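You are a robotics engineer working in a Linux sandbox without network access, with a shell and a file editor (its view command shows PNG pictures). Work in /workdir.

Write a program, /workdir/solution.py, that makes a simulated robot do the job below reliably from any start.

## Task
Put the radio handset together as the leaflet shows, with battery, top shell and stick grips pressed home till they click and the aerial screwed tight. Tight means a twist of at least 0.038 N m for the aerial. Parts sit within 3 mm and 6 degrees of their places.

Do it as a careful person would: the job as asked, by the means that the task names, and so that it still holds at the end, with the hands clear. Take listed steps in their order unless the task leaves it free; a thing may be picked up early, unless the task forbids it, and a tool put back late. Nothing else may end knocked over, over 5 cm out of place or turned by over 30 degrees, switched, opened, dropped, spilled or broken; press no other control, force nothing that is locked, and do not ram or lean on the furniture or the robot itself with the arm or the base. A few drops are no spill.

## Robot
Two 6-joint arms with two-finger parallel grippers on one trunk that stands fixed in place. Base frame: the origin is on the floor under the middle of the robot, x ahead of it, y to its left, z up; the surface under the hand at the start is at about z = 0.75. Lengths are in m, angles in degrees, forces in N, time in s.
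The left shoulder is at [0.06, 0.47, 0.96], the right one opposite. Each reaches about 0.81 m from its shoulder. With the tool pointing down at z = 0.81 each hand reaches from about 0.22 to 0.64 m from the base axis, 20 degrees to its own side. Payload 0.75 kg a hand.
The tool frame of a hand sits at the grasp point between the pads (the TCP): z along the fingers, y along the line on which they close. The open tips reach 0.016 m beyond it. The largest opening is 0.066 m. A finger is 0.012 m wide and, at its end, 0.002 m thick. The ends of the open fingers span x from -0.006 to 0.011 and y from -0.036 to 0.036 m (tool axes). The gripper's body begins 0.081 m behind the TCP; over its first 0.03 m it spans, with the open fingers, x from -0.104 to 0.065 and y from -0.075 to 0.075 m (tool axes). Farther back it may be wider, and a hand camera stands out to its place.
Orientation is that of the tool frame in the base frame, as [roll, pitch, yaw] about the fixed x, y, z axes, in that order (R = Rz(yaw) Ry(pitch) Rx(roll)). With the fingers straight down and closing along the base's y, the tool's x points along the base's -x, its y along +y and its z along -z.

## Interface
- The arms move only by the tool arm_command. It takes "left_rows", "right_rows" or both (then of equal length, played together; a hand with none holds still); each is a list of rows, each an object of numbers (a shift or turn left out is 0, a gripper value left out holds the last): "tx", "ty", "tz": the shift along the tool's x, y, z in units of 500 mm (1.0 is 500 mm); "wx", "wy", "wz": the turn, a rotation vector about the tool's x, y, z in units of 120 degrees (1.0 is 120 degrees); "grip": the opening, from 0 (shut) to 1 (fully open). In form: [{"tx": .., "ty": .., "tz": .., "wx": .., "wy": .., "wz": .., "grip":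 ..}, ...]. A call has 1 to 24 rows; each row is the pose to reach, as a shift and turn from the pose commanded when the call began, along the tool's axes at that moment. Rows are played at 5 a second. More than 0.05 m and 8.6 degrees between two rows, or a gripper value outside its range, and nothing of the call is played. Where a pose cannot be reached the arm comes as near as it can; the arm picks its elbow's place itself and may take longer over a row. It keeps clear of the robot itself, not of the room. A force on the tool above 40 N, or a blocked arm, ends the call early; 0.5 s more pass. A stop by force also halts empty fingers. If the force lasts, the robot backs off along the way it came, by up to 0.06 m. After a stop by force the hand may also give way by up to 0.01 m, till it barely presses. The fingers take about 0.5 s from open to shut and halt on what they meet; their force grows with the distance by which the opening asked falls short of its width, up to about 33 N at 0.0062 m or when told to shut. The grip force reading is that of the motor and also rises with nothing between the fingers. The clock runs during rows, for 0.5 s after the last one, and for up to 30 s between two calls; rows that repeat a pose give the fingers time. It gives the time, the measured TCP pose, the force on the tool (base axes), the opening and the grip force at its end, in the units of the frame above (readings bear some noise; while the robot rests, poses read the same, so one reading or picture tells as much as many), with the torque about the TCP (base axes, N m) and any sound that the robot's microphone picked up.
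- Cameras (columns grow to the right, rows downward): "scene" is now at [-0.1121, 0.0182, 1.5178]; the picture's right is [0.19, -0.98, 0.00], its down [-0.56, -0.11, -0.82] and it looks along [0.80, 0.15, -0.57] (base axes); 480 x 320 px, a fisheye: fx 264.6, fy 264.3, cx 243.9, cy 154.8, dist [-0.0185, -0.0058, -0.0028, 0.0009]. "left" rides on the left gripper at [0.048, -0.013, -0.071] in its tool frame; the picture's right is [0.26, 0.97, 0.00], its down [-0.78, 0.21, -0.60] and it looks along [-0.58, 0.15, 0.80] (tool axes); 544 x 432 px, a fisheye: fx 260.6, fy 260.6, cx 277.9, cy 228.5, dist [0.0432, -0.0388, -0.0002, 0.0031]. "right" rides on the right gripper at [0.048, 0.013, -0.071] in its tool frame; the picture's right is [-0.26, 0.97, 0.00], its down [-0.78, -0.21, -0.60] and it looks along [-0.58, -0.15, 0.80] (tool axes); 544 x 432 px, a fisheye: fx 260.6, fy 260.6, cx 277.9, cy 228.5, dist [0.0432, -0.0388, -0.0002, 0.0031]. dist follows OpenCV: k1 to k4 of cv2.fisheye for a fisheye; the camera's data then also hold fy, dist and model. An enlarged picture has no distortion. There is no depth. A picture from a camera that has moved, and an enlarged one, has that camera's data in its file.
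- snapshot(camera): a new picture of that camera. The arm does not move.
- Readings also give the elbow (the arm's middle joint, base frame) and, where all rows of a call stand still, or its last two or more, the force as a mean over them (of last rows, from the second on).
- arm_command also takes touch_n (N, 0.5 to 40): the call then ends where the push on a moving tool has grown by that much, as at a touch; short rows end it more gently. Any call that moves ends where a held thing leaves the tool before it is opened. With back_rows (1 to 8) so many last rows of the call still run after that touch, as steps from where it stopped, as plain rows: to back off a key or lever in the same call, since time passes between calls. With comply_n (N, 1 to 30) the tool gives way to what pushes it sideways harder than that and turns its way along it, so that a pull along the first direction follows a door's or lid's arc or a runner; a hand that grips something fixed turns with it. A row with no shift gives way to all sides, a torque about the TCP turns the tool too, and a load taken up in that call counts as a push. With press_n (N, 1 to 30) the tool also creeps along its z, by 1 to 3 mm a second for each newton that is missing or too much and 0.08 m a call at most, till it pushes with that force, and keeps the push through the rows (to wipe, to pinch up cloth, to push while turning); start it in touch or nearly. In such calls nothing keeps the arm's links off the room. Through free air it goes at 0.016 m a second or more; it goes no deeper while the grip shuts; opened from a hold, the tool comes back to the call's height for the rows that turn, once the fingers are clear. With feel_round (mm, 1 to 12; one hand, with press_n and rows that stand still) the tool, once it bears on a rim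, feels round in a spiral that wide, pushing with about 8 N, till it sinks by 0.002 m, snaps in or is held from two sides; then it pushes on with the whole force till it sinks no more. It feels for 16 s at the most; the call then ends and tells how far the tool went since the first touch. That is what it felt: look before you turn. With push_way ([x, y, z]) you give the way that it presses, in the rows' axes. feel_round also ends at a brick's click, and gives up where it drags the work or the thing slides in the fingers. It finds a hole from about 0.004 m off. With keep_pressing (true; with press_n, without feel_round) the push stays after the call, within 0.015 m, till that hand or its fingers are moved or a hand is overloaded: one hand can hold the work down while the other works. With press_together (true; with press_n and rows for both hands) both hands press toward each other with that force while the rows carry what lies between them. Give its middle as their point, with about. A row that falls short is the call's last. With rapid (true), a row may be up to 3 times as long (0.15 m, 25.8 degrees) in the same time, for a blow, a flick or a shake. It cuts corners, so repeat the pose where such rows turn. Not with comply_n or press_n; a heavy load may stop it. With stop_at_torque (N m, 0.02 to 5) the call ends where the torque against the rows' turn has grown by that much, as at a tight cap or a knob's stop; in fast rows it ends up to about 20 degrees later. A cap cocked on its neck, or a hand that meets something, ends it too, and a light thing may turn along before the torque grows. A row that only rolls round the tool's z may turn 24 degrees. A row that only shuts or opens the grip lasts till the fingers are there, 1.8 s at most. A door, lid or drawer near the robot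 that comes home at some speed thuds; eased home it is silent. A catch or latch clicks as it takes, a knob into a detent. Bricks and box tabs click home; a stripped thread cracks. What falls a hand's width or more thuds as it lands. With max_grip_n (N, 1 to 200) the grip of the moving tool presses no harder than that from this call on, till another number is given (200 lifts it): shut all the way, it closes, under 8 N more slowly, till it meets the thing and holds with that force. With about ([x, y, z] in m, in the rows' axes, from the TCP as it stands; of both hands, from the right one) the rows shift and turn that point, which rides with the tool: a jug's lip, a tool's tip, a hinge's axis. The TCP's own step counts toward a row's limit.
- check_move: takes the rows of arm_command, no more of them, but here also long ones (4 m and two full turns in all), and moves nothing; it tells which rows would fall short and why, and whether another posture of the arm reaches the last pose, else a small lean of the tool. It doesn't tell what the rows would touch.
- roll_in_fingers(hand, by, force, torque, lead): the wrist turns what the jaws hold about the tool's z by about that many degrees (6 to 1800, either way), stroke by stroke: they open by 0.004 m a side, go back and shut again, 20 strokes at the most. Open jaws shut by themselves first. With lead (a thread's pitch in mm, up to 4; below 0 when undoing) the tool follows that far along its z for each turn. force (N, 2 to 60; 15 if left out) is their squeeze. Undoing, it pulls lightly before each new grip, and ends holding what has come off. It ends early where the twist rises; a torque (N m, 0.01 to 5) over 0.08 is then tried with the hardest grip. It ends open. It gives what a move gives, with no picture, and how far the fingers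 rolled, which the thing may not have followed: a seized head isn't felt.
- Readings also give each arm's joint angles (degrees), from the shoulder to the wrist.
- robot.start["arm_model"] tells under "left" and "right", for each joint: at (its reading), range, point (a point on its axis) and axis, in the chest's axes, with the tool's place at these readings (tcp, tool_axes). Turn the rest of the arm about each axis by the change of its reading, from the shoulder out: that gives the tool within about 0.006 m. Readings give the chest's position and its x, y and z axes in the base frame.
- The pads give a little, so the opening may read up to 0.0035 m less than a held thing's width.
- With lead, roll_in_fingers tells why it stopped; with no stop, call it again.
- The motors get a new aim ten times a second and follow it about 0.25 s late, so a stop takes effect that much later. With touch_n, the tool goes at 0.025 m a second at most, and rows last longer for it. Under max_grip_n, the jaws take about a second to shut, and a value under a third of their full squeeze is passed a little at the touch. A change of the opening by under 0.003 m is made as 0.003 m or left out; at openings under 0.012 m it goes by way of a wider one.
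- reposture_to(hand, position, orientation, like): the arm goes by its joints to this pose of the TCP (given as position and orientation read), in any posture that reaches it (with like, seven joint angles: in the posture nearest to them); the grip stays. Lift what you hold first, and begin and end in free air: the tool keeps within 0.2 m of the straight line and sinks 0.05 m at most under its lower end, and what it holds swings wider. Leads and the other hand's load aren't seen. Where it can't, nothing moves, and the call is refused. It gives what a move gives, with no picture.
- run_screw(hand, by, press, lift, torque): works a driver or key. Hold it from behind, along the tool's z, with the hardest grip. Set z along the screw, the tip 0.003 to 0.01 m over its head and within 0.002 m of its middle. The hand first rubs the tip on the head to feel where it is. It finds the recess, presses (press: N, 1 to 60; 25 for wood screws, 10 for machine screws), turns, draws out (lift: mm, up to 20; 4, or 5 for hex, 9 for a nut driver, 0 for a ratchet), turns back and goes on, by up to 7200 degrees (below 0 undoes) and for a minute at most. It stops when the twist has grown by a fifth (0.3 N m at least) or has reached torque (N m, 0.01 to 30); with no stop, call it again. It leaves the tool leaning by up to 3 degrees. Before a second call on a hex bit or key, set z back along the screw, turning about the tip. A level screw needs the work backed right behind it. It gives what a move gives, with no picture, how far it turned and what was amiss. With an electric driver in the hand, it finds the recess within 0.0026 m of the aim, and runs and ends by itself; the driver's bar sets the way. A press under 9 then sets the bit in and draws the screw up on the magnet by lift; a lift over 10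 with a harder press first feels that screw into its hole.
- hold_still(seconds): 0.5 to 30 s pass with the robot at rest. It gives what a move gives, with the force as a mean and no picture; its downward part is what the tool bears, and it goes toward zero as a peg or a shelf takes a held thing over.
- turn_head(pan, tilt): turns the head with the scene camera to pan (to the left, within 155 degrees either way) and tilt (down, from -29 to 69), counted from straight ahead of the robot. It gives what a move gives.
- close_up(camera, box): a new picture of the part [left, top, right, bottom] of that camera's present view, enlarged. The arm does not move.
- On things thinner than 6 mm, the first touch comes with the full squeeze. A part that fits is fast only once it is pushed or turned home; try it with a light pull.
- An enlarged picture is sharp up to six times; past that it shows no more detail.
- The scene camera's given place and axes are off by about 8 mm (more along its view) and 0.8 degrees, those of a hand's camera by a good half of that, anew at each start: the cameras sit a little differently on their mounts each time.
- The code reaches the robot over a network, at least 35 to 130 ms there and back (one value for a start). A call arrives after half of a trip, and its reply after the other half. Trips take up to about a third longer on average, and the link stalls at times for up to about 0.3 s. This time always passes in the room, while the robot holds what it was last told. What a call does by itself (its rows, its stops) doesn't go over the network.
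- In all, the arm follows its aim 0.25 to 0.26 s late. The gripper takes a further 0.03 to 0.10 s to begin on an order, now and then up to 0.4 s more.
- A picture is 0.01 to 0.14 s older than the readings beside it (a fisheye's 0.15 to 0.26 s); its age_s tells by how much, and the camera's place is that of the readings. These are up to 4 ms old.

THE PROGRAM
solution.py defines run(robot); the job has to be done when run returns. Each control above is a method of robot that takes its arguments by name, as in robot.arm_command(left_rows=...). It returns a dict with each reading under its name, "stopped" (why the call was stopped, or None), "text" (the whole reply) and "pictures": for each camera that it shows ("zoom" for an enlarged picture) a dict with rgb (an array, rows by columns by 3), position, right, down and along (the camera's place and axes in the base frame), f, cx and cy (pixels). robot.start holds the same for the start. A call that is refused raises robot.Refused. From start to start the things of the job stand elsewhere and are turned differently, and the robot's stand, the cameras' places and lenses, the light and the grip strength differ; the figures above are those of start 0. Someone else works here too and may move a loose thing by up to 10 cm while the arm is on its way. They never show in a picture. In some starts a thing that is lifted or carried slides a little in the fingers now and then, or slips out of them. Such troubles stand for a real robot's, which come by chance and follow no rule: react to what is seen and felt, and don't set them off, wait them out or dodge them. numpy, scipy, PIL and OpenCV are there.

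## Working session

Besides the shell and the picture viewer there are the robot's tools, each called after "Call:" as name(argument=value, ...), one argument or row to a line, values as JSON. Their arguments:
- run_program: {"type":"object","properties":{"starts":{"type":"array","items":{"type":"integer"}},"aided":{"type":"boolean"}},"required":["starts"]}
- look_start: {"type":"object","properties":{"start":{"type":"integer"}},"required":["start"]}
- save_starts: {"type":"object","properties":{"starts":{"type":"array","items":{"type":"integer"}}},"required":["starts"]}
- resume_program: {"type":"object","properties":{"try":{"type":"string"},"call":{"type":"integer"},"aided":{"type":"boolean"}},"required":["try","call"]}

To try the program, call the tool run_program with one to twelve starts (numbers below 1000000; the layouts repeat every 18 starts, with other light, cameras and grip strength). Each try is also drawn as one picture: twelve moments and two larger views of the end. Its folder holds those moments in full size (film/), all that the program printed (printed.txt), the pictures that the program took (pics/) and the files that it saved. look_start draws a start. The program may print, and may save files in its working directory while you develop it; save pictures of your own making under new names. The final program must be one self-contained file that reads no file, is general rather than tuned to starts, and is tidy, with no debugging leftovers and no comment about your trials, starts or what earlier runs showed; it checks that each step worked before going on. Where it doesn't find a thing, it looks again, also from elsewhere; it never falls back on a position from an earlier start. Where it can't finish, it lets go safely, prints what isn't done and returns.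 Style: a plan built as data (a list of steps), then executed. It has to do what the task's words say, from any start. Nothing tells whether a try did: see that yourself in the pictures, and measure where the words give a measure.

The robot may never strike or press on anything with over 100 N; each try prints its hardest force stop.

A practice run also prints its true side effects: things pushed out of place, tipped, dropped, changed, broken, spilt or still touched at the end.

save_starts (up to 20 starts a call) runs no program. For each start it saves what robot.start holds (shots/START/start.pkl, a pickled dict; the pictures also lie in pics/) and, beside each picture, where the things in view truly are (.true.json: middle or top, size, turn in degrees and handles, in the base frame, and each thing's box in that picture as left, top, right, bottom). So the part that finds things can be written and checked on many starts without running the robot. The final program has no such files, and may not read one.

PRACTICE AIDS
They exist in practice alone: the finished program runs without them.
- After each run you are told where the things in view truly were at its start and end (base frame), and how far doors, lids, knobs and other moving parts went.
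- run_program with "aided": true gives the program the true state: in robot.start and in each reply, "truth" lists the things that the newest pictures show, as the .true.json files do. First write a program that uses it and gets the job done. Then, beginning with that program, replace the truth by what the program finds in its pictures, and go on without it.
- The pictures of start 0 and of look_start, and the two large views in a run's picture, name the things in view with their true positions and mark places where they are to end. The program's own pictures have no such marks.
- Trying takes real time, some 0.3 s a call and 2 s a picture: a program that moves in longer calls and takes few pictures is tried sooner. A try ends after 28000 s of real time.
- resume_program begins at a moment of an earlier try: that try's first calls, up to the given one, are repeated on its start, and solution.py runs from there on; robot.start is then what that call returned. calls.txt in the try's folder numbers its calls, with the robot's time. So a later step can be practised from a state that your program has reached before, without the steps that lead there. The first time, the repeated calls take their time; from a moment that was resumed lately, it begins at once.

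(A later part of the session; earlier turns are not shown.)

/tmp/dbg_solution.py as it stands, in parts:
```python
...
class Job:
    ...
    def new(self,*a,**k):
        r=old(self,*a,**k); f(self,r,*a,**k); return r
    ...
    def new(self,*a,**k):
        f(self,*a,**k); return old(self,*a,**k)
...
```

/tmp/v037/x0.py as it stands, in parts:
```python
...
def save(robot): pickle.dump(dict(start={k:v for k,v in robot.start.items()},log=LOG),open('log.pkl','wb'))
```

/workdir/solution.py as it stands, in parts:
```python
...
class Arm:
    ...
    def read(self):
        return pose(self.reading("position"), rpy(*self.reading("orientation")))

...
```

View /workdir/m.png

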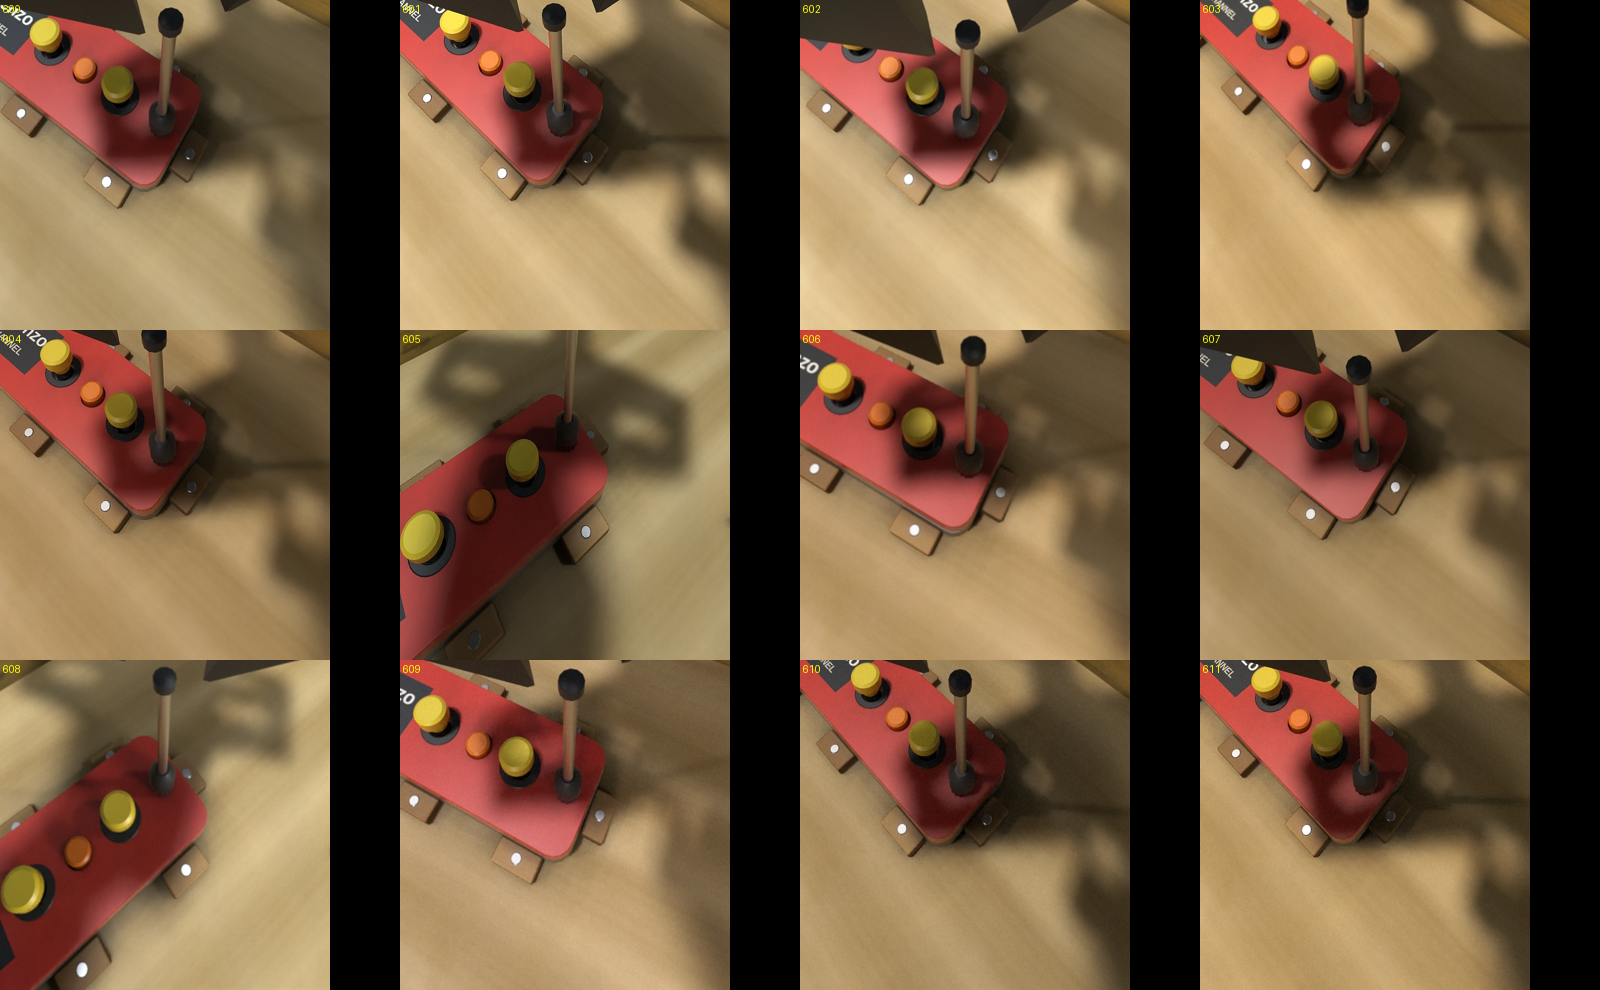

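Call:
run_program(
  starts=[612,613,614,615,616,617,624,625,626,627,628,629],
)

```text
start 612: the program ran to its end; ended at 766 s after 432 calls; force stops 0; side effects: none; picture: runs/049_start612/film.png
truly, at the start (base frame, m): circuit board middle [0.4, 0.27, 0.786], turned -90.0 degrees; lamp button middle [0.435, 0.037, 0.773], turned -40.0 degrees; block battery middle [0.47, 0.216, 0.773], turned 151.0 degrees; top shell middle [0.279, 0.073, 0.771], turned -97.0 degrees; stick grip middle [0.365, -0.207, 0.759], turned -38.0 degrees; stick grip middle [0.25, -0.073, 0.773], turned 30.0 degrees; aerial middle [0.325, -0.122, 0.822], turned -90.0 degrees; lower shell middle [0.365, 0.1, 0.781], turned -90.0 degrees; handset job board middle [0.355, 0.1, 0.761], turned -90.0 degrees; plush flower middle [0.592, -0.099, 0.768]; artificial plant middle [0.583, 0.034, 0.781], turned -129.0 degrees; striped plush pig middle [0.684, -0.101, 0.776]; drive stick middle [0.712, -0.154, 0.787], turned to -0.0 degrees (shut 0.0, open 25.0); radio handset leaflet middle [0.638, 0.502, 0.883], turned -89.0 degrees
truly, at the end (base frame, m): circuit board middle [0.365, 0.079, 0.789], turned -90.0 degrees; lamp button middle [0.365, 0.079, 0.788], turned -39.0 degrees; block battery middle [0.365, 0.149, 0.776], turned -91.0 degrees; top shell middle [0.365, 0.1, 0.785], turned -90.0 degrees; stick grip middle [0.364, 0.056, 0.805], turned -144.0 degrees; stick grip middle [0.365, 0.102, 0.805], turned 59.0 degrees; aerial middle [0.365, 0.031, 0.851], turned -136.0 degrees
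truly, parts that move: drive stick turns from 0 (shut) to 25 (open) degrees: -0 at the start, -0 to -0 on the way, -0 at the end; light button slides from 0 (shut) to 3 (open) mm: -0 at the start, -0 to -0 on the way, -0 at the end; front wheels turns from 0 (shut) to 360 (open) degrees: 0 at the start, 0 to 0 on the way, 0 at the end; rear wheels turns from 0 (shut) to 360 (open) degrees: 0 at the start, 0 to 0 on the way, 0 at the end
The aerial bears a twist of 0.077 N m.
The handset is put together.

start 613: the program ran to its end; ended at 827 s after 460 calls; force stops 0; side effects: none; picture: runs/049_start613/film.png
truly, at the start (base frame, m): circuit board middle [0.4, 0.17, 0.786], turned -90.0 degrees; block battery middle [0.305, 0.21, 0.773], turned 31.0 degrees; top shell middle [0.407, -0.226, 0.771], turned -75.0 degrees; stick grip middle [0.245, 0.173, 0.773], turned -68.0 degrees; stick grip middle [0.269, -0.134, 0.773], turned -164.0 degrees; aerial middle [0.325, -0.222, 0.822], turned -90.0 degrees; lower shell middle [0.365, 0.0, 0.781], turned -90.0 degrees; handset job board middle [0.355, 0.0, 0.761], turned -90.0 degrees; artificial plant middle [0.583, -0.066, 0.781], turned -129.0 degrees; plush flower middle [0.592, -0.199, 0.768]; radio handset leaflet middle [0.612, 0.369, 0.883], turned -91.0 degrees; striped plush pig middle [0.684, -0.201, 0.776]; plush puppy middle [0.74, -0.069, 0.768]
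truly, at the end (base frame, m): circuit board middle [0.365, -0.021, 0.789], turned -90.0 degrees; lamp button middle [0.365, -0.021, 0.788], turned 164.0 degrees; block battery middle [0.365, 0.049, 0.776], turned -90.0 degrees; top shell middle [0.365, 0.0, 0.785], turned -90.0 degrees; stick grip middle [0.365, 0.002, 0.805], turned -24.0 degrees; stick grip middle [0.364, -0.044, 0.805], turned 179.0 degrees; aerial middle [0.365, -0.069, 0.851], turned -90.0 degrees
truly, parts that move: light button slides from 0 (shut) to 3 (open) mm: -0 at the start, -0 to -0 on the way, -0 at the end; drive stick turns from 0 (shut) to 25 (open) degrees: -0 at the start, -0 to -0 on the way, -0 at the end; front wheels turns from 0 (shut) to 360 (open) degrees: 0 at the start, 0 to 0 on the way, 0 at the end
The aerial bears a twist of 0.068 N m.
The handset is put together.

start 614: the program ran to its end; ended at 789 s after 456 calls; force stops 0; side effects: none; picture: runs/049_start614/film.png
truly, at the start (base frame, m): circuit board middle [0.4, 0.17, 0.786], turned -90.0 degrees; lamp button middle [0.417, 0.019, 0.773], turned -4.0 degrees; block battery middle [0.438, 0.092, 0.773], turned -86.0 degrees; top shell middle [0.478, -0.252, 0.767], turned 93.0 degrees; stick grip middle [0.414, -0.056, 0.773], turned 177.0 degrees; stick grip middle [0.449, -0.055, 0.773], turned -173.0 degrees; aerial middle [0.325, -0.222, 0.822], turned -90.0 degrees; lower shell middle [0.365, 0.0, 0.781], turned -90.0 degrees; handset job board middle [0.355, 0.0, 0.761], turned -90.0 degrees; radio handset leaflet middle [0.602, 0.387, 0.883], turned -91.0 degrees; artificial plant middle [0.583, -0.066, 0.781], turned -129.0 degrees; plush flower middle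 [0.592, -0.199, 0.768]; striped plush pig middle [0.684, -0.201, 0.776]
truly, at the end (base frame, m): circuit board middle [0.365, -0.021, 0.789], turned -90.0 degrees; lamp button middle [0.365, -0.021, 0.788], turned -50.0 degrees; block battery middle [0.365, 0.049, 0.776], turned -89.0 degrees; top shell middle [0.365, 0.0, 0.785], turned -90.0 degrees; stick grip middle [0.365, -0.044, 0.805], turned -125.0 degrees; stick grip middle [0.365, 0.002, 0.805], turned -159.0 degrees; aerial middle [0.365, -0.069, 0.851], turned -75.0 degrees; radio handset leaflet middle [0.602, 0.387, 0.883], turned -91.0 degrees
truly, parts that move: drive stick turns from 0 (shut) to 25 (open) degrees: -0 at the start, -0 to -0 on the way, -0 at the end; front wheels turns from 0 (shut) to 360 (open) degrees: 0 at the start, 0 to 0 on the way, 0 at the end; rear wheels turns from 0 (shut) to 360 (open) degrees: 0 at the start, 0 to 0 on the way, 0 at the end
The aerial bears a twist of 0.068 N m.
The handset is put together.

start 615: the program ran to its end; ended at 787 s after 425 calls; force stops 0; side effects: none; picture: runs/049_start615/film.png
truly, at the start (base frame, m): circuit board middle [0.4, 0.27, 0.786], turned -90.0 degrees; lamp button middle [0.268, 0.026, 0.773], turned -175.0 degrees; block battery middle [0.461, 0.161, 0.773], turned -13.0 degrees; top shell middle [0.413, -0.193, 0.767], turned 122.0 degrees; stick grip middle [0.459, -0.087, 0.773], turned 36.0 degrees; stick grip middle [0.419, -0.046, 0.773], turned -112.0 degrees; aerial middle [0.325, -0.122, 0.822], turned -90.0 degrees; lower shell middle [0.365, 0.1, 0.781], turned -90.0 degrees; handset job board middle [0.355, 0.1, 0.761], turned -90.0 degrees; plush flower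 middle [0.592, -0.099, 0.768]; artificial plant middle [0.583, 0.034, 0.781], turned -129.0 degrees
truly, at the end (base frame, m): circuit board middle [0.365, 0.079, 0.789], turned -90.0 degrees; lamp button middle [0.366, 0.079, 0.788], turned -175.0 degrees; block battery middle [0.365, 0.149, 0.776], turned -90.0 degrees; top shell middle [0.365, 0.1, 0.785], turned -90.0 degrees; stick grip middle [0.365, 0.056, 0.805], turned 50.0 degrees; stick grip middle [0.366, 0.102, 0.805], turned -143.0 degrees; aerial middle [0.365, 0.031, 0.851], turned -43.0 degrees; radio handset leaflet middle [0.595, 0.5, 0.883], turned -90.0 degrees
truly, parts that move: drive stick turns from 0 (shut) to 25 (open) degrees: -0 at the start, -0 to -0 on the way, -0 at the end; rear wheels turns from 0 (shut) to 360 (open) degrees: 0 at the start, 0 to 0 on the way, 0 at the end; front wheels turns from 0 (shut) to 360 (open) degrees: 0 at the start, 0 to 0 on the way, 0 at the end
click top shell: the top shell is not where it was
The aerial bears a twist of 0.043 N m.
The handset is put together.

start 616: the program ran to its end; ended at 774 s after 449 calls; force stops 0; side effects: none; picture: runs/049_start616/film.png
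truly, at the start (base frame, m): circuit board middle [0.4, 0.27, 0.786], turned -90.0 degrees; lamp button middle [0.269, 0.007, 0.773], turned 44.0 degrees; block battery middle [0.448, 0.054, 0.773], turned 97.0 degrees; top shell middle [0.367, -0.188, 0.765], turned 169.0 degrees; stick grip middle [0.476, 0.207, 0.773], turned -39.0 degrees; stick grip middle [0.349, 0.22, 0.773], turned -63.0 degrees; aerial middle [0.325, -0.122, 0.822], turned -90.0 degrees; lower shell middle [0.365, 0.1, 0.781], turned -90.0 degrees; handset job board middle [0.355, 0.1, 0.761], turned -90.0 degrees; plush flower middle [0.592, -0.099, 0.768]; artificial plant middle [0.583, 0.034, 0.781], turned -129.0 degrees; radio handset leaflet middle [0.611, 0.491, 0.883], turned -85.0 degrees; striped plush pig middle [0.684, -0.101, 0.776]
truly, at the end (base frame, m): circuit board middle [0.365, 0.079, 0.789], turned -90.0 degrees; lamp button middle [0.365, 0.079, 0.788], turned 57.0 degrees; block battery middle [0.365, 0.149, 0.776], turned -90.0 degrees; top shell middle [0.365, 0.1, 0.785], turned -90.0 degrees; stick grip middle [0.365, 0.102, 0.805], turned -55.0 degrees; stick grip middle [0.365, 0.056, 0.805], turned -76.0 degrees; aerial middle [0.365, 0.031, 0.851], turned -91.0 degrees; radio handset leaflet middle [0.611, 0.491, 0.883], turned -85.0 degrees
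truly, parts that move: drive stick turns from 0 (shut) to 25 (open) degrees: -0 at the start, -0 to -0 on the way, -0 at the end; rear wheels turns from 0 (shut) to 360 (open) degrees: 0 at the start, 0 to 0 on the way, 0 at the end; front wheels turns from 0 (shut) to 360 (open) degrees: 0 at the start, 0 to 0 on the way, 0 at the end
The aerial bears a twist of 0.072 N m.
The handset is put together.

start 617: the program ran to its end; ended at 775 s after 441 calls; force stops 0; side effects: none; picture: runs/049_start617/film.png
truly, at the start (base frame, m): circuit board middle [0.4, 0.27, 0.786], turned -90.0 degrees; lamp button middle [0.426, 0.073, 0.773], turned -33.0 degrees; block battery middle [0.257, 0.276, 0.773], turned 45.0 degrees; top shell middle [0.43, -0.072, 0.771], turned -90.0 degrees; stick grip middle [0.251, -0.105, 0.773], turned -35.0 degrees; stick grip middle [0.278, -0.173, 0.759], turned 111.0 degrees; aerial middle [0.325, -0.122, 0.822], turned -90.0 degrees; radio handset leaflet middle [0.618, 0.481, 0.883], turned -92.0 degrees; lower shell middle [0.365, 0.1, 0.781], turned -90.0 degrees; handset job board middle [0.355, 0.1, 0.761], turned -90.0 degrees; artificial plant middle [0.583, 0.034, 0.781], turned -129.0 degrees; plush flower middle [0.592, -0.099, 0.768]
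truly, at the end (base frame, m): circuit board middle [0.365, 0.079, 0.789], turned -90.0 degrees; lamp button middle [0.365, 0.079, 0.788], turned -34.0 degrees; block battery middle [0.365, 0.149, 0.776], turned -89.0 degrees; top shell middle [0.365, 0.1, 0.785], turned -90.0 degrees; stick grip middle [0.365, 0.056, 0.805], turned 80.0 degrees; aerial middle [0.365, 0.031, 0.851], turned -89.0 degrees; radio handset leaflet middle [0.618, 0.481, 0.883], turned -92.0 degrees
truly, parts that move: drive stick turns from 0 (shut) to 25 (open) degrees: -0 at the start, -0 to -0 on the way, -0 at the end; front wheels turns from 0 (shut) to 360 (open) degrees: 0 at the start, 0 to 0 on the way, 0 at the end
click battery: the battery is not where it was
The aerial bears a twist of 0.051 N m.
The handset is put together.

start 624: the program ran to its end; ended at 792 s after 439 calls; force stops 0; side effects: none; picture: runs/049_start624/film.png
truly, at the start (base frame, m): circuit board middle [0.45, 0.12, 0.786], turned -90.0 degrees; lamp button middle [0.309, -0.021, 0.773], turned 132.0 degrees; block battery middle [0.354, 0.141, 0.773], turned 14.0 degrees; top shell middle [0.47, -0.29, 0.771], turned -96.0 degrees; stick grip middle [0.305, 0.152, 0.773], turned 79.0 degrees; stick grip middle [0.394, -0.318, 0.759], turned 100.0 degrees; aerial middle [0.375, -0.272, 0.822], turned -90.0 degrees; lower shell middle [0.415, -0.05, 0.781], turned -90.0 degrees; handset job board middle [0.405, -0.05, 0.761], turned -90.0 degrees; artificial plant middle [0.633, -0.116, 0.781], turned -129.0 degrees; plush flower middle [0.642, -0.249, 0.768]; radio handset leaflet middle [0.675, 0.318, 0.883], turned -90.0 degrees
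truly, at the end (base frame, m): circuit board middle [0.415, -0.07, 0.789], turned -90.0 degrees; lamp button middle [0.415, -0.07, 0.788], turned 124.0 degrees; block battery middle [0.415, -0.001, 0.776], turned -91.0 degrees; top shell middle [0.415, -0.05, 0.785], turned -90.0 degrees; stick grip middle [0.415, -0.047, 0.805], turned -2.0 degrees; stick grip middle [0.415, -0.093, 0.805], turned -71.0 degrees; aerial middle [0.415, -0.119, 0.851], turned -79.0 degrees
truly, parts that move: drive stick turns from 0 (shut) to 25 (open) degrees: -0 at the start, -0 to -0 on the way, -0 at the end; front wheels turns from 0 (shut) to 360 (open) degrees: 0 at the start, 0 to 0 on the way, 0 at the end; rear wheels turns from 0 (shut) to 360 (open) degrees: 0 at the start, 0 to 0 on the way, 0 at the end
The aerial bears a twist of 0.058 N m.
The handset is put together.

start 625: the program ran to its end; ended at 793 s after 437 calls; force stops 0; side effects: none; picture: runs/049_start625/film.png
truly, at the start (base frame, m): circuit board middle [0.4, 0.12, 0.786], turned -90.0 degrees; lamp button middle [0.298, -0.284, 0.773], turned 80.0 degrees; block battery middle [0.445, -0.113, 0.773], turned 40.0 degrees; top shell middle [0.402, -0.312, 0.771], turned 71.0 degrees; stick grip middle [0.499, -0.245, 0.759], turned -9.0 degrees; stick grip middle [0.255, -0.157, 0.773], turned -168.0 degrees; aerial middle [0.325, -0.272, 0.822], turned -90.0 degrees; lower shell middle [0.365, -0.05, 0.781], turned -90.0 degrees; handset job board middle [0.355, -0.05, 0.761], turned -90.0 degrees; plush flower middle [0.592, -0.249, 0.768]; artificial plant middle [0.583, -0.116, 0.781], turned -129.0 degrees; drive stick middle [0.712, -0.304, 0.787],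 turned to -0.0 degrees (shut 0.0, open 25.0); striped plush pig middle [0.684, -0.251, 0.776]; radio car middle [0.739, -0.447, 0.777], turned 72.0 degrees; rear wheels middle [0.723, -0.496, 0.765], turned to 0.0 degrees (shut 0.0, open 360.0); radio handset leaflet middle [0.631, 0.351, 0.883], turned -89.0 degrees
truly, at the end (base frame, m): circuit board middle [0.365, -0.071, 0.789], turned -90.0 degrees; lamp button middle [0.365, -0.07, 0.788], turned -159.0 degrees; block battery middle [0.365, -0.001, 0.776], turned -91.0 degrees; top shell middle [0.365, -0.05, 0.785], turned -90.0 degrees; stick grip middle [0.364, -0.094, 0.805], turned 21.0 degrees; stick grip middle [0.365, -0.048, 0.805], turned -168.0 degrees; aerial middle [0.365, -0.119, 0.851], turned -90.0 degrees
truly, parts that move: drive stick turns from 0 (shut) to 25 (open) degrees: -0 at the start, -0 to -0 on the way, -0 at the end; rear wheels turns from 0 (shut) to 360 (open) degrees: 0 at the start, 0 to 0 on the way, 0 at the end; front wheels turns from 0 (shut) to 360 (open) degrees: 0 at the start, 0 to 0 on the way, 0 at the end
The aerial bears a twist of 0.077 N m.
The handset is put together.

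start 626: the program ran to its end; ended at 775 s after 445 calls; force stops 0; side effects: none; picture: runs/049_start626/film.png
truly, at the start (base frame, m): circuit board middle [0.4, 0.27, 0.786], turned -90.0 degrees; lamp button middle [0.25, -0.021, 0.773], turned 110.0 degrees; block battery middle [0.507, 0.177, 0.759], turned -128.0 degrees; top shell middle [0.43, -0.072, 0.771], turned -90.0 degrees; stick grip middle [0.424, -0.177, 0.759], turned 79.0 degrees; stick grip middle [0.35, -0.044, 0.773], turned 99.0 degrees; aerial middle [0.325, -0.122, 0.822], turned -90.0 degrees; lower shell middle [0.365, 0.1, 0.781], turned -90.0 degrees; handset job board middle [0.355, 0.1, 0.761], turned -90.0 degrees; plush flower middle [0.592, -0.099, 0.768]; artificial plant middle [0.583, 0.034, 0.781], turned -129.0 degrees; striped plush pig middle [0.684, -0.101, 0.776]; drive stick middle [0.712, -0.154, 0.787], turned to -0.0 degrees (shut 0.0, open 25.0)
truly, at the end (base frame, m): circuit board middle [0.365, 0.079, 0.789], turned -90.0 degrees; lamp button middle [0.365, 0.079, 0.788], turned 152.0 degrees; block battery middle [0.365, 0.149, 0.776], turned -90.0 degrees; top shell middle [0.365, 0.1, 0.785], turned -90.0 degrees; stick grip middle [0.365, 0.056, 0.805], turned 50.0 degrees; stick grip middle [0.365, 0.102, 0.805], turned 116.0 degrees; aerial middle [0.365, 0.031, 0.851], turned -106.0 degrees; radio handset leaflet middle [0.605, 0.493, 0.883], turned -89.0 degrees
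truly, parts that move: drive stick turns from 0 (shut) to 25 (open) degrees: -0 at the start, -0 to -0 on the way, -0 at the end; front wheels turns from 0 (shut) to 360 (open) degrees: 0 at the start, 0 to 0 on the way, 0 at the end
The aerial bears a twist of 0.052 N m.
The handset is put together.

start 627: the program ran to its end; ended at 842 s after 455 calls; force stops 0; side effects: none; picture: runs/049_start627/film.png
truly, at the start (base frame, m): circuit board middle [0.5, 0.12, 0.786], turned -90.0 degrees; lamp button middle [0.415, 0.045, 0.773], turned 18.0 degrees; block battery middle [0.421, 0.105, 0.773], turned -117.0 degrees; top shell middle [0.548, -0.329, 0.764], turned 42.0 degrees; stick grip middle [0.404, -0.124, 0.773], turned -158.0 degrees; stick grip middle [0.336, 0.082, 0.773], turned 62.0 degrees; aerial middle [0.425, -0.272, 0.822], turned -90.0 degrees; lower shell middle [0.465, -0.05, 0.781], turned -90.0 degrees; handset job board middle [0.455, -0.05, 0.761], turned -90.0 degrees; radio handset leaflet middle [0.712, 0.314, 0.883], turned -93.0 degrees
truly, at the end (base frame, m): circuit board middle [0.465, -0.071, 0.789], turned -90.0 degrees; lamp button middle [0.465, -0.071, 0.788], turned 18.0 degrees; block battery middle [0.465, -0.001, 0.776], turned -90.0 degrees; top shell middle [0.465, -0.05, 0.785], turned -90.0 degrees; stick grip middle [0.465, -0.048, 0.805], turned -159.0 degrees; stick grip middle [0.465, -0.094, 0.805], turned 174.0 degrees; aerial middle [0.465, -0.119, 0.851], turned -76.0 degrees
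truly, parts that move: drive stick turns from 0 (shut) to 25 (open) degrees: -0 at the start, -0 to -0 on the way, -0 at the end; front wheels turns from 0 (shut) to 360 (open) degrees: 0 at the start, 0 to 0 on the way, 0 at the end; rear wheels turns from 0 (shut) to 360 (open) degrees: 0 at the start, 0 to 0 on the way, 0 at the end
click battery: the battery is not where it was
The aerial bears a twist of 0.067 N m.
The handset is put together.

start 628: the program ran to its end; ended at 796 s after 453 calls; force stops 0; side effects: none; picture: runs/049_start628/film.png
truly, at the start (base frame, m): circuit board middle [0.4, 0.22, 0.786], turned -90.0 degrees; lamp button middle [0.375, -0.056, 0.773], turned -157.0 degrees; block battery middle [0.466, 0.26, 0.773], turned 24.0 degrees; top shell middle [0.43, -0.122, 0.771], turned -90.0 degrees; stick grip middle [0.39, -0.251, 0.759], turned -169.0 degrees; stick grip middle [0.495, -0.196, 0.759], turned 25.0 degrees; aerial middle [0.325, -0.172, 0.822], turned -90.0 degrees; lower shell middle [0.365, 0.05, 0.781], turned -90.0 degrees; handset job board middle [0.355, 0.05, 0.761], turned -90.0 degrees; artificial plant middle [0.583, -0.016, 0.781], turned -129.0 degrees; plush flower middle [0.592, -0.149, 0.768]; striped plush pig middle [0.684, -0.151, 0.776]
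truly, at the end (base frame, m): circuit board middle [0.365, 0.029, 0.789], turned -90.0 degrees; lamp button middle [0.365, 0.029, 0.788], turned -171.0 degrees; block battery middle [0.365, 0.099, 0.776], turned -90.0 degrees; top shell middle [0.365, 0.05, 0.785], turned -90.0 degrees; stick grip middle [0.365, 0.006, 0.805], turned 161.0 degrees; stick grip middle [0.365, 0.052, 0.805], turned 71.0 degrees; aerial middle [0.365, -0.019, 0.851], turned -91.0 degrees; radio handset leaflet middle [0.613, 0.453, 0.883], turned -88.0 degrees
truly, parts that move: drive stick turns from 0 (shut) to 25 (open) degrees: -0 at the start, -0 to -0 on the way, -0 at the end; front wheels turns from 0 (shut) to 360 (open) degrees: 0 at the start, 0 to 0 on the way, 0 at the end; rear wheels turns from 0 (shut) to 360 (open) degrees: 0 at the start, 0 to 0 on the way, 0 at the end
click first stick grip: the first stick grip is not where it was
The aerial bears a twist of 0.046 N m.
The handset is put together.

start 629: the program ran to its end; ended at 892 s after 503 calls; force stops 0; side effects: none; picture: runs/049_start629/film.png
truly, at the start (base frame, m): circuit board middle [0.4, 0.22, 0.786], turned -90.0 degrees; lamp button middle [0.304, -0.112, 0.773], turned -52.0 degrees; block battery middle [0.257, 0.04, 0.773], turned -95.0 degrees; top shell middle [0.413, -0.143, 0.771], turned -56.0 degrees; stick grip middle [0.278, -0.007, 0.773], turned -177.0 degrees; stick grip middle [0.373, -0.252, 0.759], turned -137.0 degrees; aerial middle [0.325, -0.172, 0.822], turned -90.0 degrees; lower shell middle [0.365, 0.05, 0.781], turned -90.0 degrees; handset job board middle [0.355, 0.05, 0.761], turned -90.0 degrees; artificial plant middle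 [0.583, -0.016, 0.781], turned -129.0 degrees; radio handset leaflet middle [0.644, 0.457, 0.883], turned -90.0 degrees
truly, at the end (base frame, m): circuit board middle [0.365, 0.03, 0.789], turned -90.0 degrees; lamp button middle [0.365, 0.03, 0.788], turned -34.0 degrees; block battery middle [0.365, 0.099, 0.776], turned -89.0 degrees; top shell middle [0.365, 0.05, 0.785], turned -91.0 degrees; stick grip middle [0.365, 0.053, 0.805], turned -164.0 degrees; stick grip middle [0.365, 0.007, 0.805], turned 125.0 degrees; aerial middle [0.365, -0.019, 0.851], turned -75.0 degrees
truly, parts that move: drive stick turns from 0 (shut) to 25 (open) degrees: -0 at the start, -0 to -0 on the way, -0 at the end; front wheels turns from 0 (shut) to 360 (open) degrees: 0 at the start, 0 to 0 on the way, 0 at the end; rear wheels turns from 0 (shut) to 360 (open) degrees: 0 at the start, 0 to 0 on the way, 0 at the end
lay lamp button: the lamp button is not where it was
The aerial bears a twist of 0.070 N m.
The handset is put together.
```

```bash
cd /workdir; python3 - <<'E'
from PIL import Image, ImageDraw
import glob
W=Image.new('RGB',(4*340,3*330))
for k,d in enumerate(sorted(glob.glob('/workdir/runs/049_*'))):
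    fs=sorted(glob.glob(d+'/pics/*_zoom.png'),key=lambda f:int(f.split('/')[-1].split('_')[0]))
    im=Image.open(fs[-2]).convert('RGB').rotate(180); im.thumbnail((340,330)); ImageDraw.Draw(im).text((3,3),d[-3:],fill=(255,255,0))
    W.paste(im,(k%4*340,k//4*330))
W.save('/workdir/m.png')
im=Image.open('/workdir/runs/049_start617/film.png').crop((20,600,620,1000)).resize((1200,800),Image.LANCZOS); im.save('/workdir/m2.png')
E
md5sum solution.py runs/049_start612/solution.py runs/048_start600/solution.py
```

```text
b2f44eb741066c7cf46400d969d76a73  solution.py
b2f44eb741066c7cf46400d969d76a73  runs/049_start612/solution.py
b2f44eb741066c7cf46400d969d76a73  runs/048_start600/solution.py
```

View /workdir/m.png

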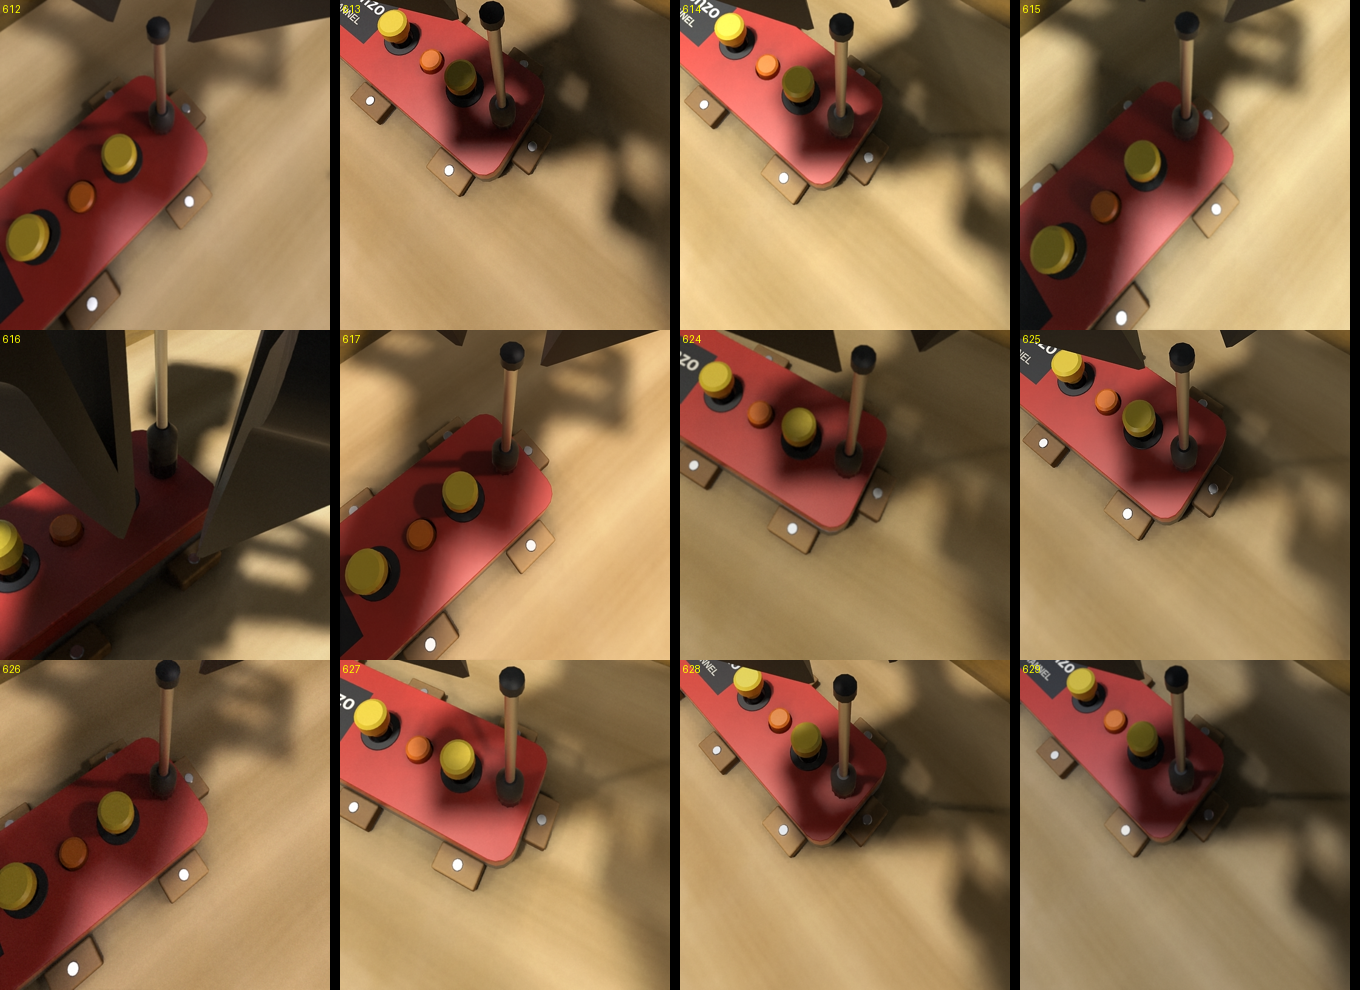

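View /workdir/m2.png

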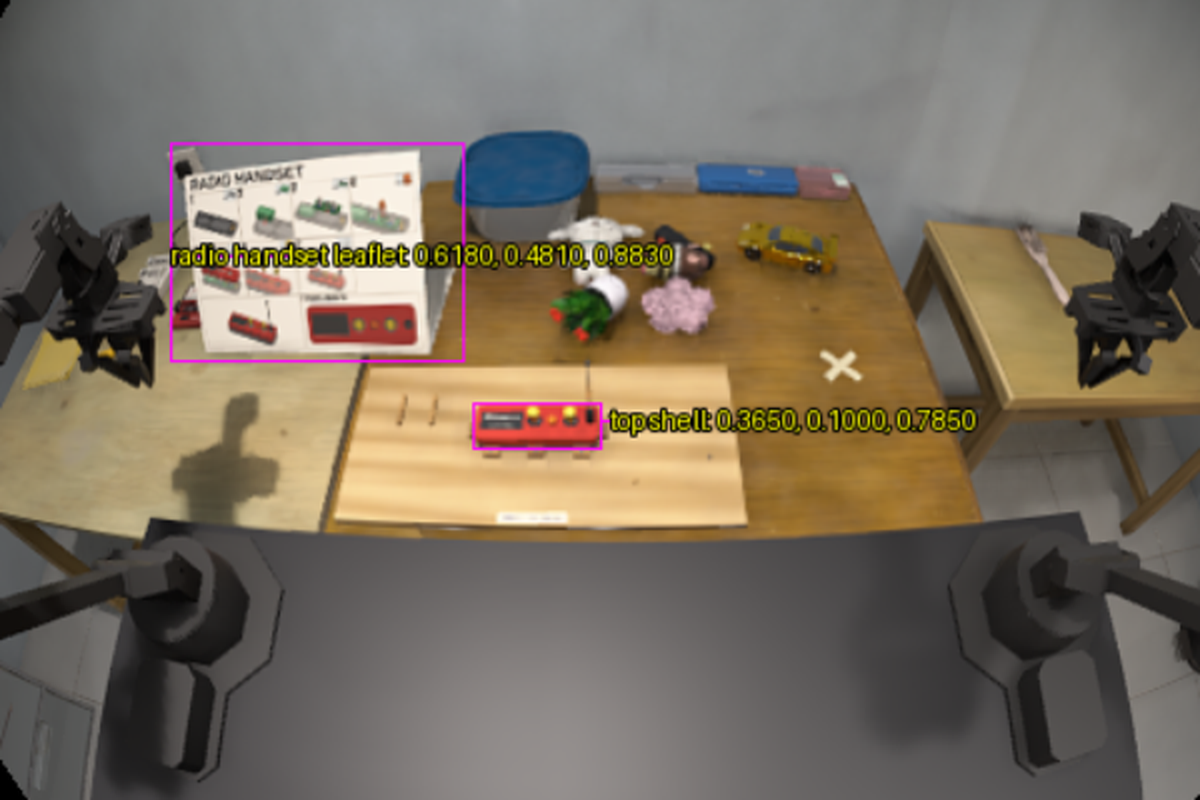

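```bash
cd /workdir; grep -n -i -E "trial|earlier run|start [0-9]|debug|todo|open\(|pickle|truth|practice|layout" solution.py; echo ---; grep -n "print(" solution.py; echo ---; python3 - <<'E'
import ast,re,collections
src=open('/workdir/solution.py').read(); t=ast.parse(src)
words=collections.Counter(re.findall(r'\w+',src))
names=[n.name for n in ast.walk(t) if isinstance(n,(ast.FunctionDef,ast.ClassDef))]+[x.id for n in t.body if isinstance(n,ast.Assign) for tg in n.targets for x in ast.walk(tg) if isinstance(x,ast.Name)]
print('used once:',[n for n in names if words[n]<2])
E
cat runs/04[89]_*/printed.txt | grep -v twist | sort | uniq -c; cat runs/04[89]_*/printed.txt | grep twist | sort | sed -n '1p;$p'; md5sum solution.py
```

```text
364:            trial = pose(eye + (middle - eye) * factor, turn(sight * math.radians(roll))) @ pose(-middle) @ T
365:            _, points, pixels, normals = seen_edges(shape, trial, shot, screens)
373:            peaks += [(score[v, u], trial, (np.array([u, v]) - r) * shrink) for v, u in tops]
375:    for _, trial, shift in sorted(peaks, key=lambda p: -p[0]):
376:        at = carry(trial, carry(inv(T), middle))
377:        moved = shifted(trial, eye + shot.ray(shot.project(at) + shift) * np.linalg.norm(at - eye) - at)
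1170:    trials = pose(R=T[:3, :3]) + np.zeros((200, 1, 1))
1171:    trials[:, :3, 3] = T[:3, 3] + np.linspace(-0.06, 0.04, 200)[:, None] * sight
1172:    above = np.cumprod(ground.room(trials, part.centre[None], 0) > 0)
1173:    return trials[np.argmax(np.arange(200) * above * (ground.room(trials, part.cloud, 0) > 0))]
---
1923:        print(f"The {part.name} bears a twist of {hand.tighten(step, bead):.3f} N m.")
1958:                print(f"{step.action} {step.part}: {failure}")
1973:        print(failure)
1975:    print("Not done: " + ", ".join(undone) if undone else "The handset is put together.")
---
used once: ['run', '__post_init__']
     24 The handset is put together.
      3 click battery: the battery is not where it was
      1 click battery: the hand's camera does not find the handset
      1 click first stick grip: the first stick grip is not where it was
      1 click second stick grip: the second stick grip does not click home
      1 click top shell: the top shell is not where it was
      1 lay lamp button: the lamp button does not go into its place
      2 lay lamp button: the lamp button is not where it was
The aerial bears a twist of 0.043 N m.
The aerial bears a twist of 0.077 N m.
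b2f44eb741066c7cf46400d969d76a73  solution.py
```

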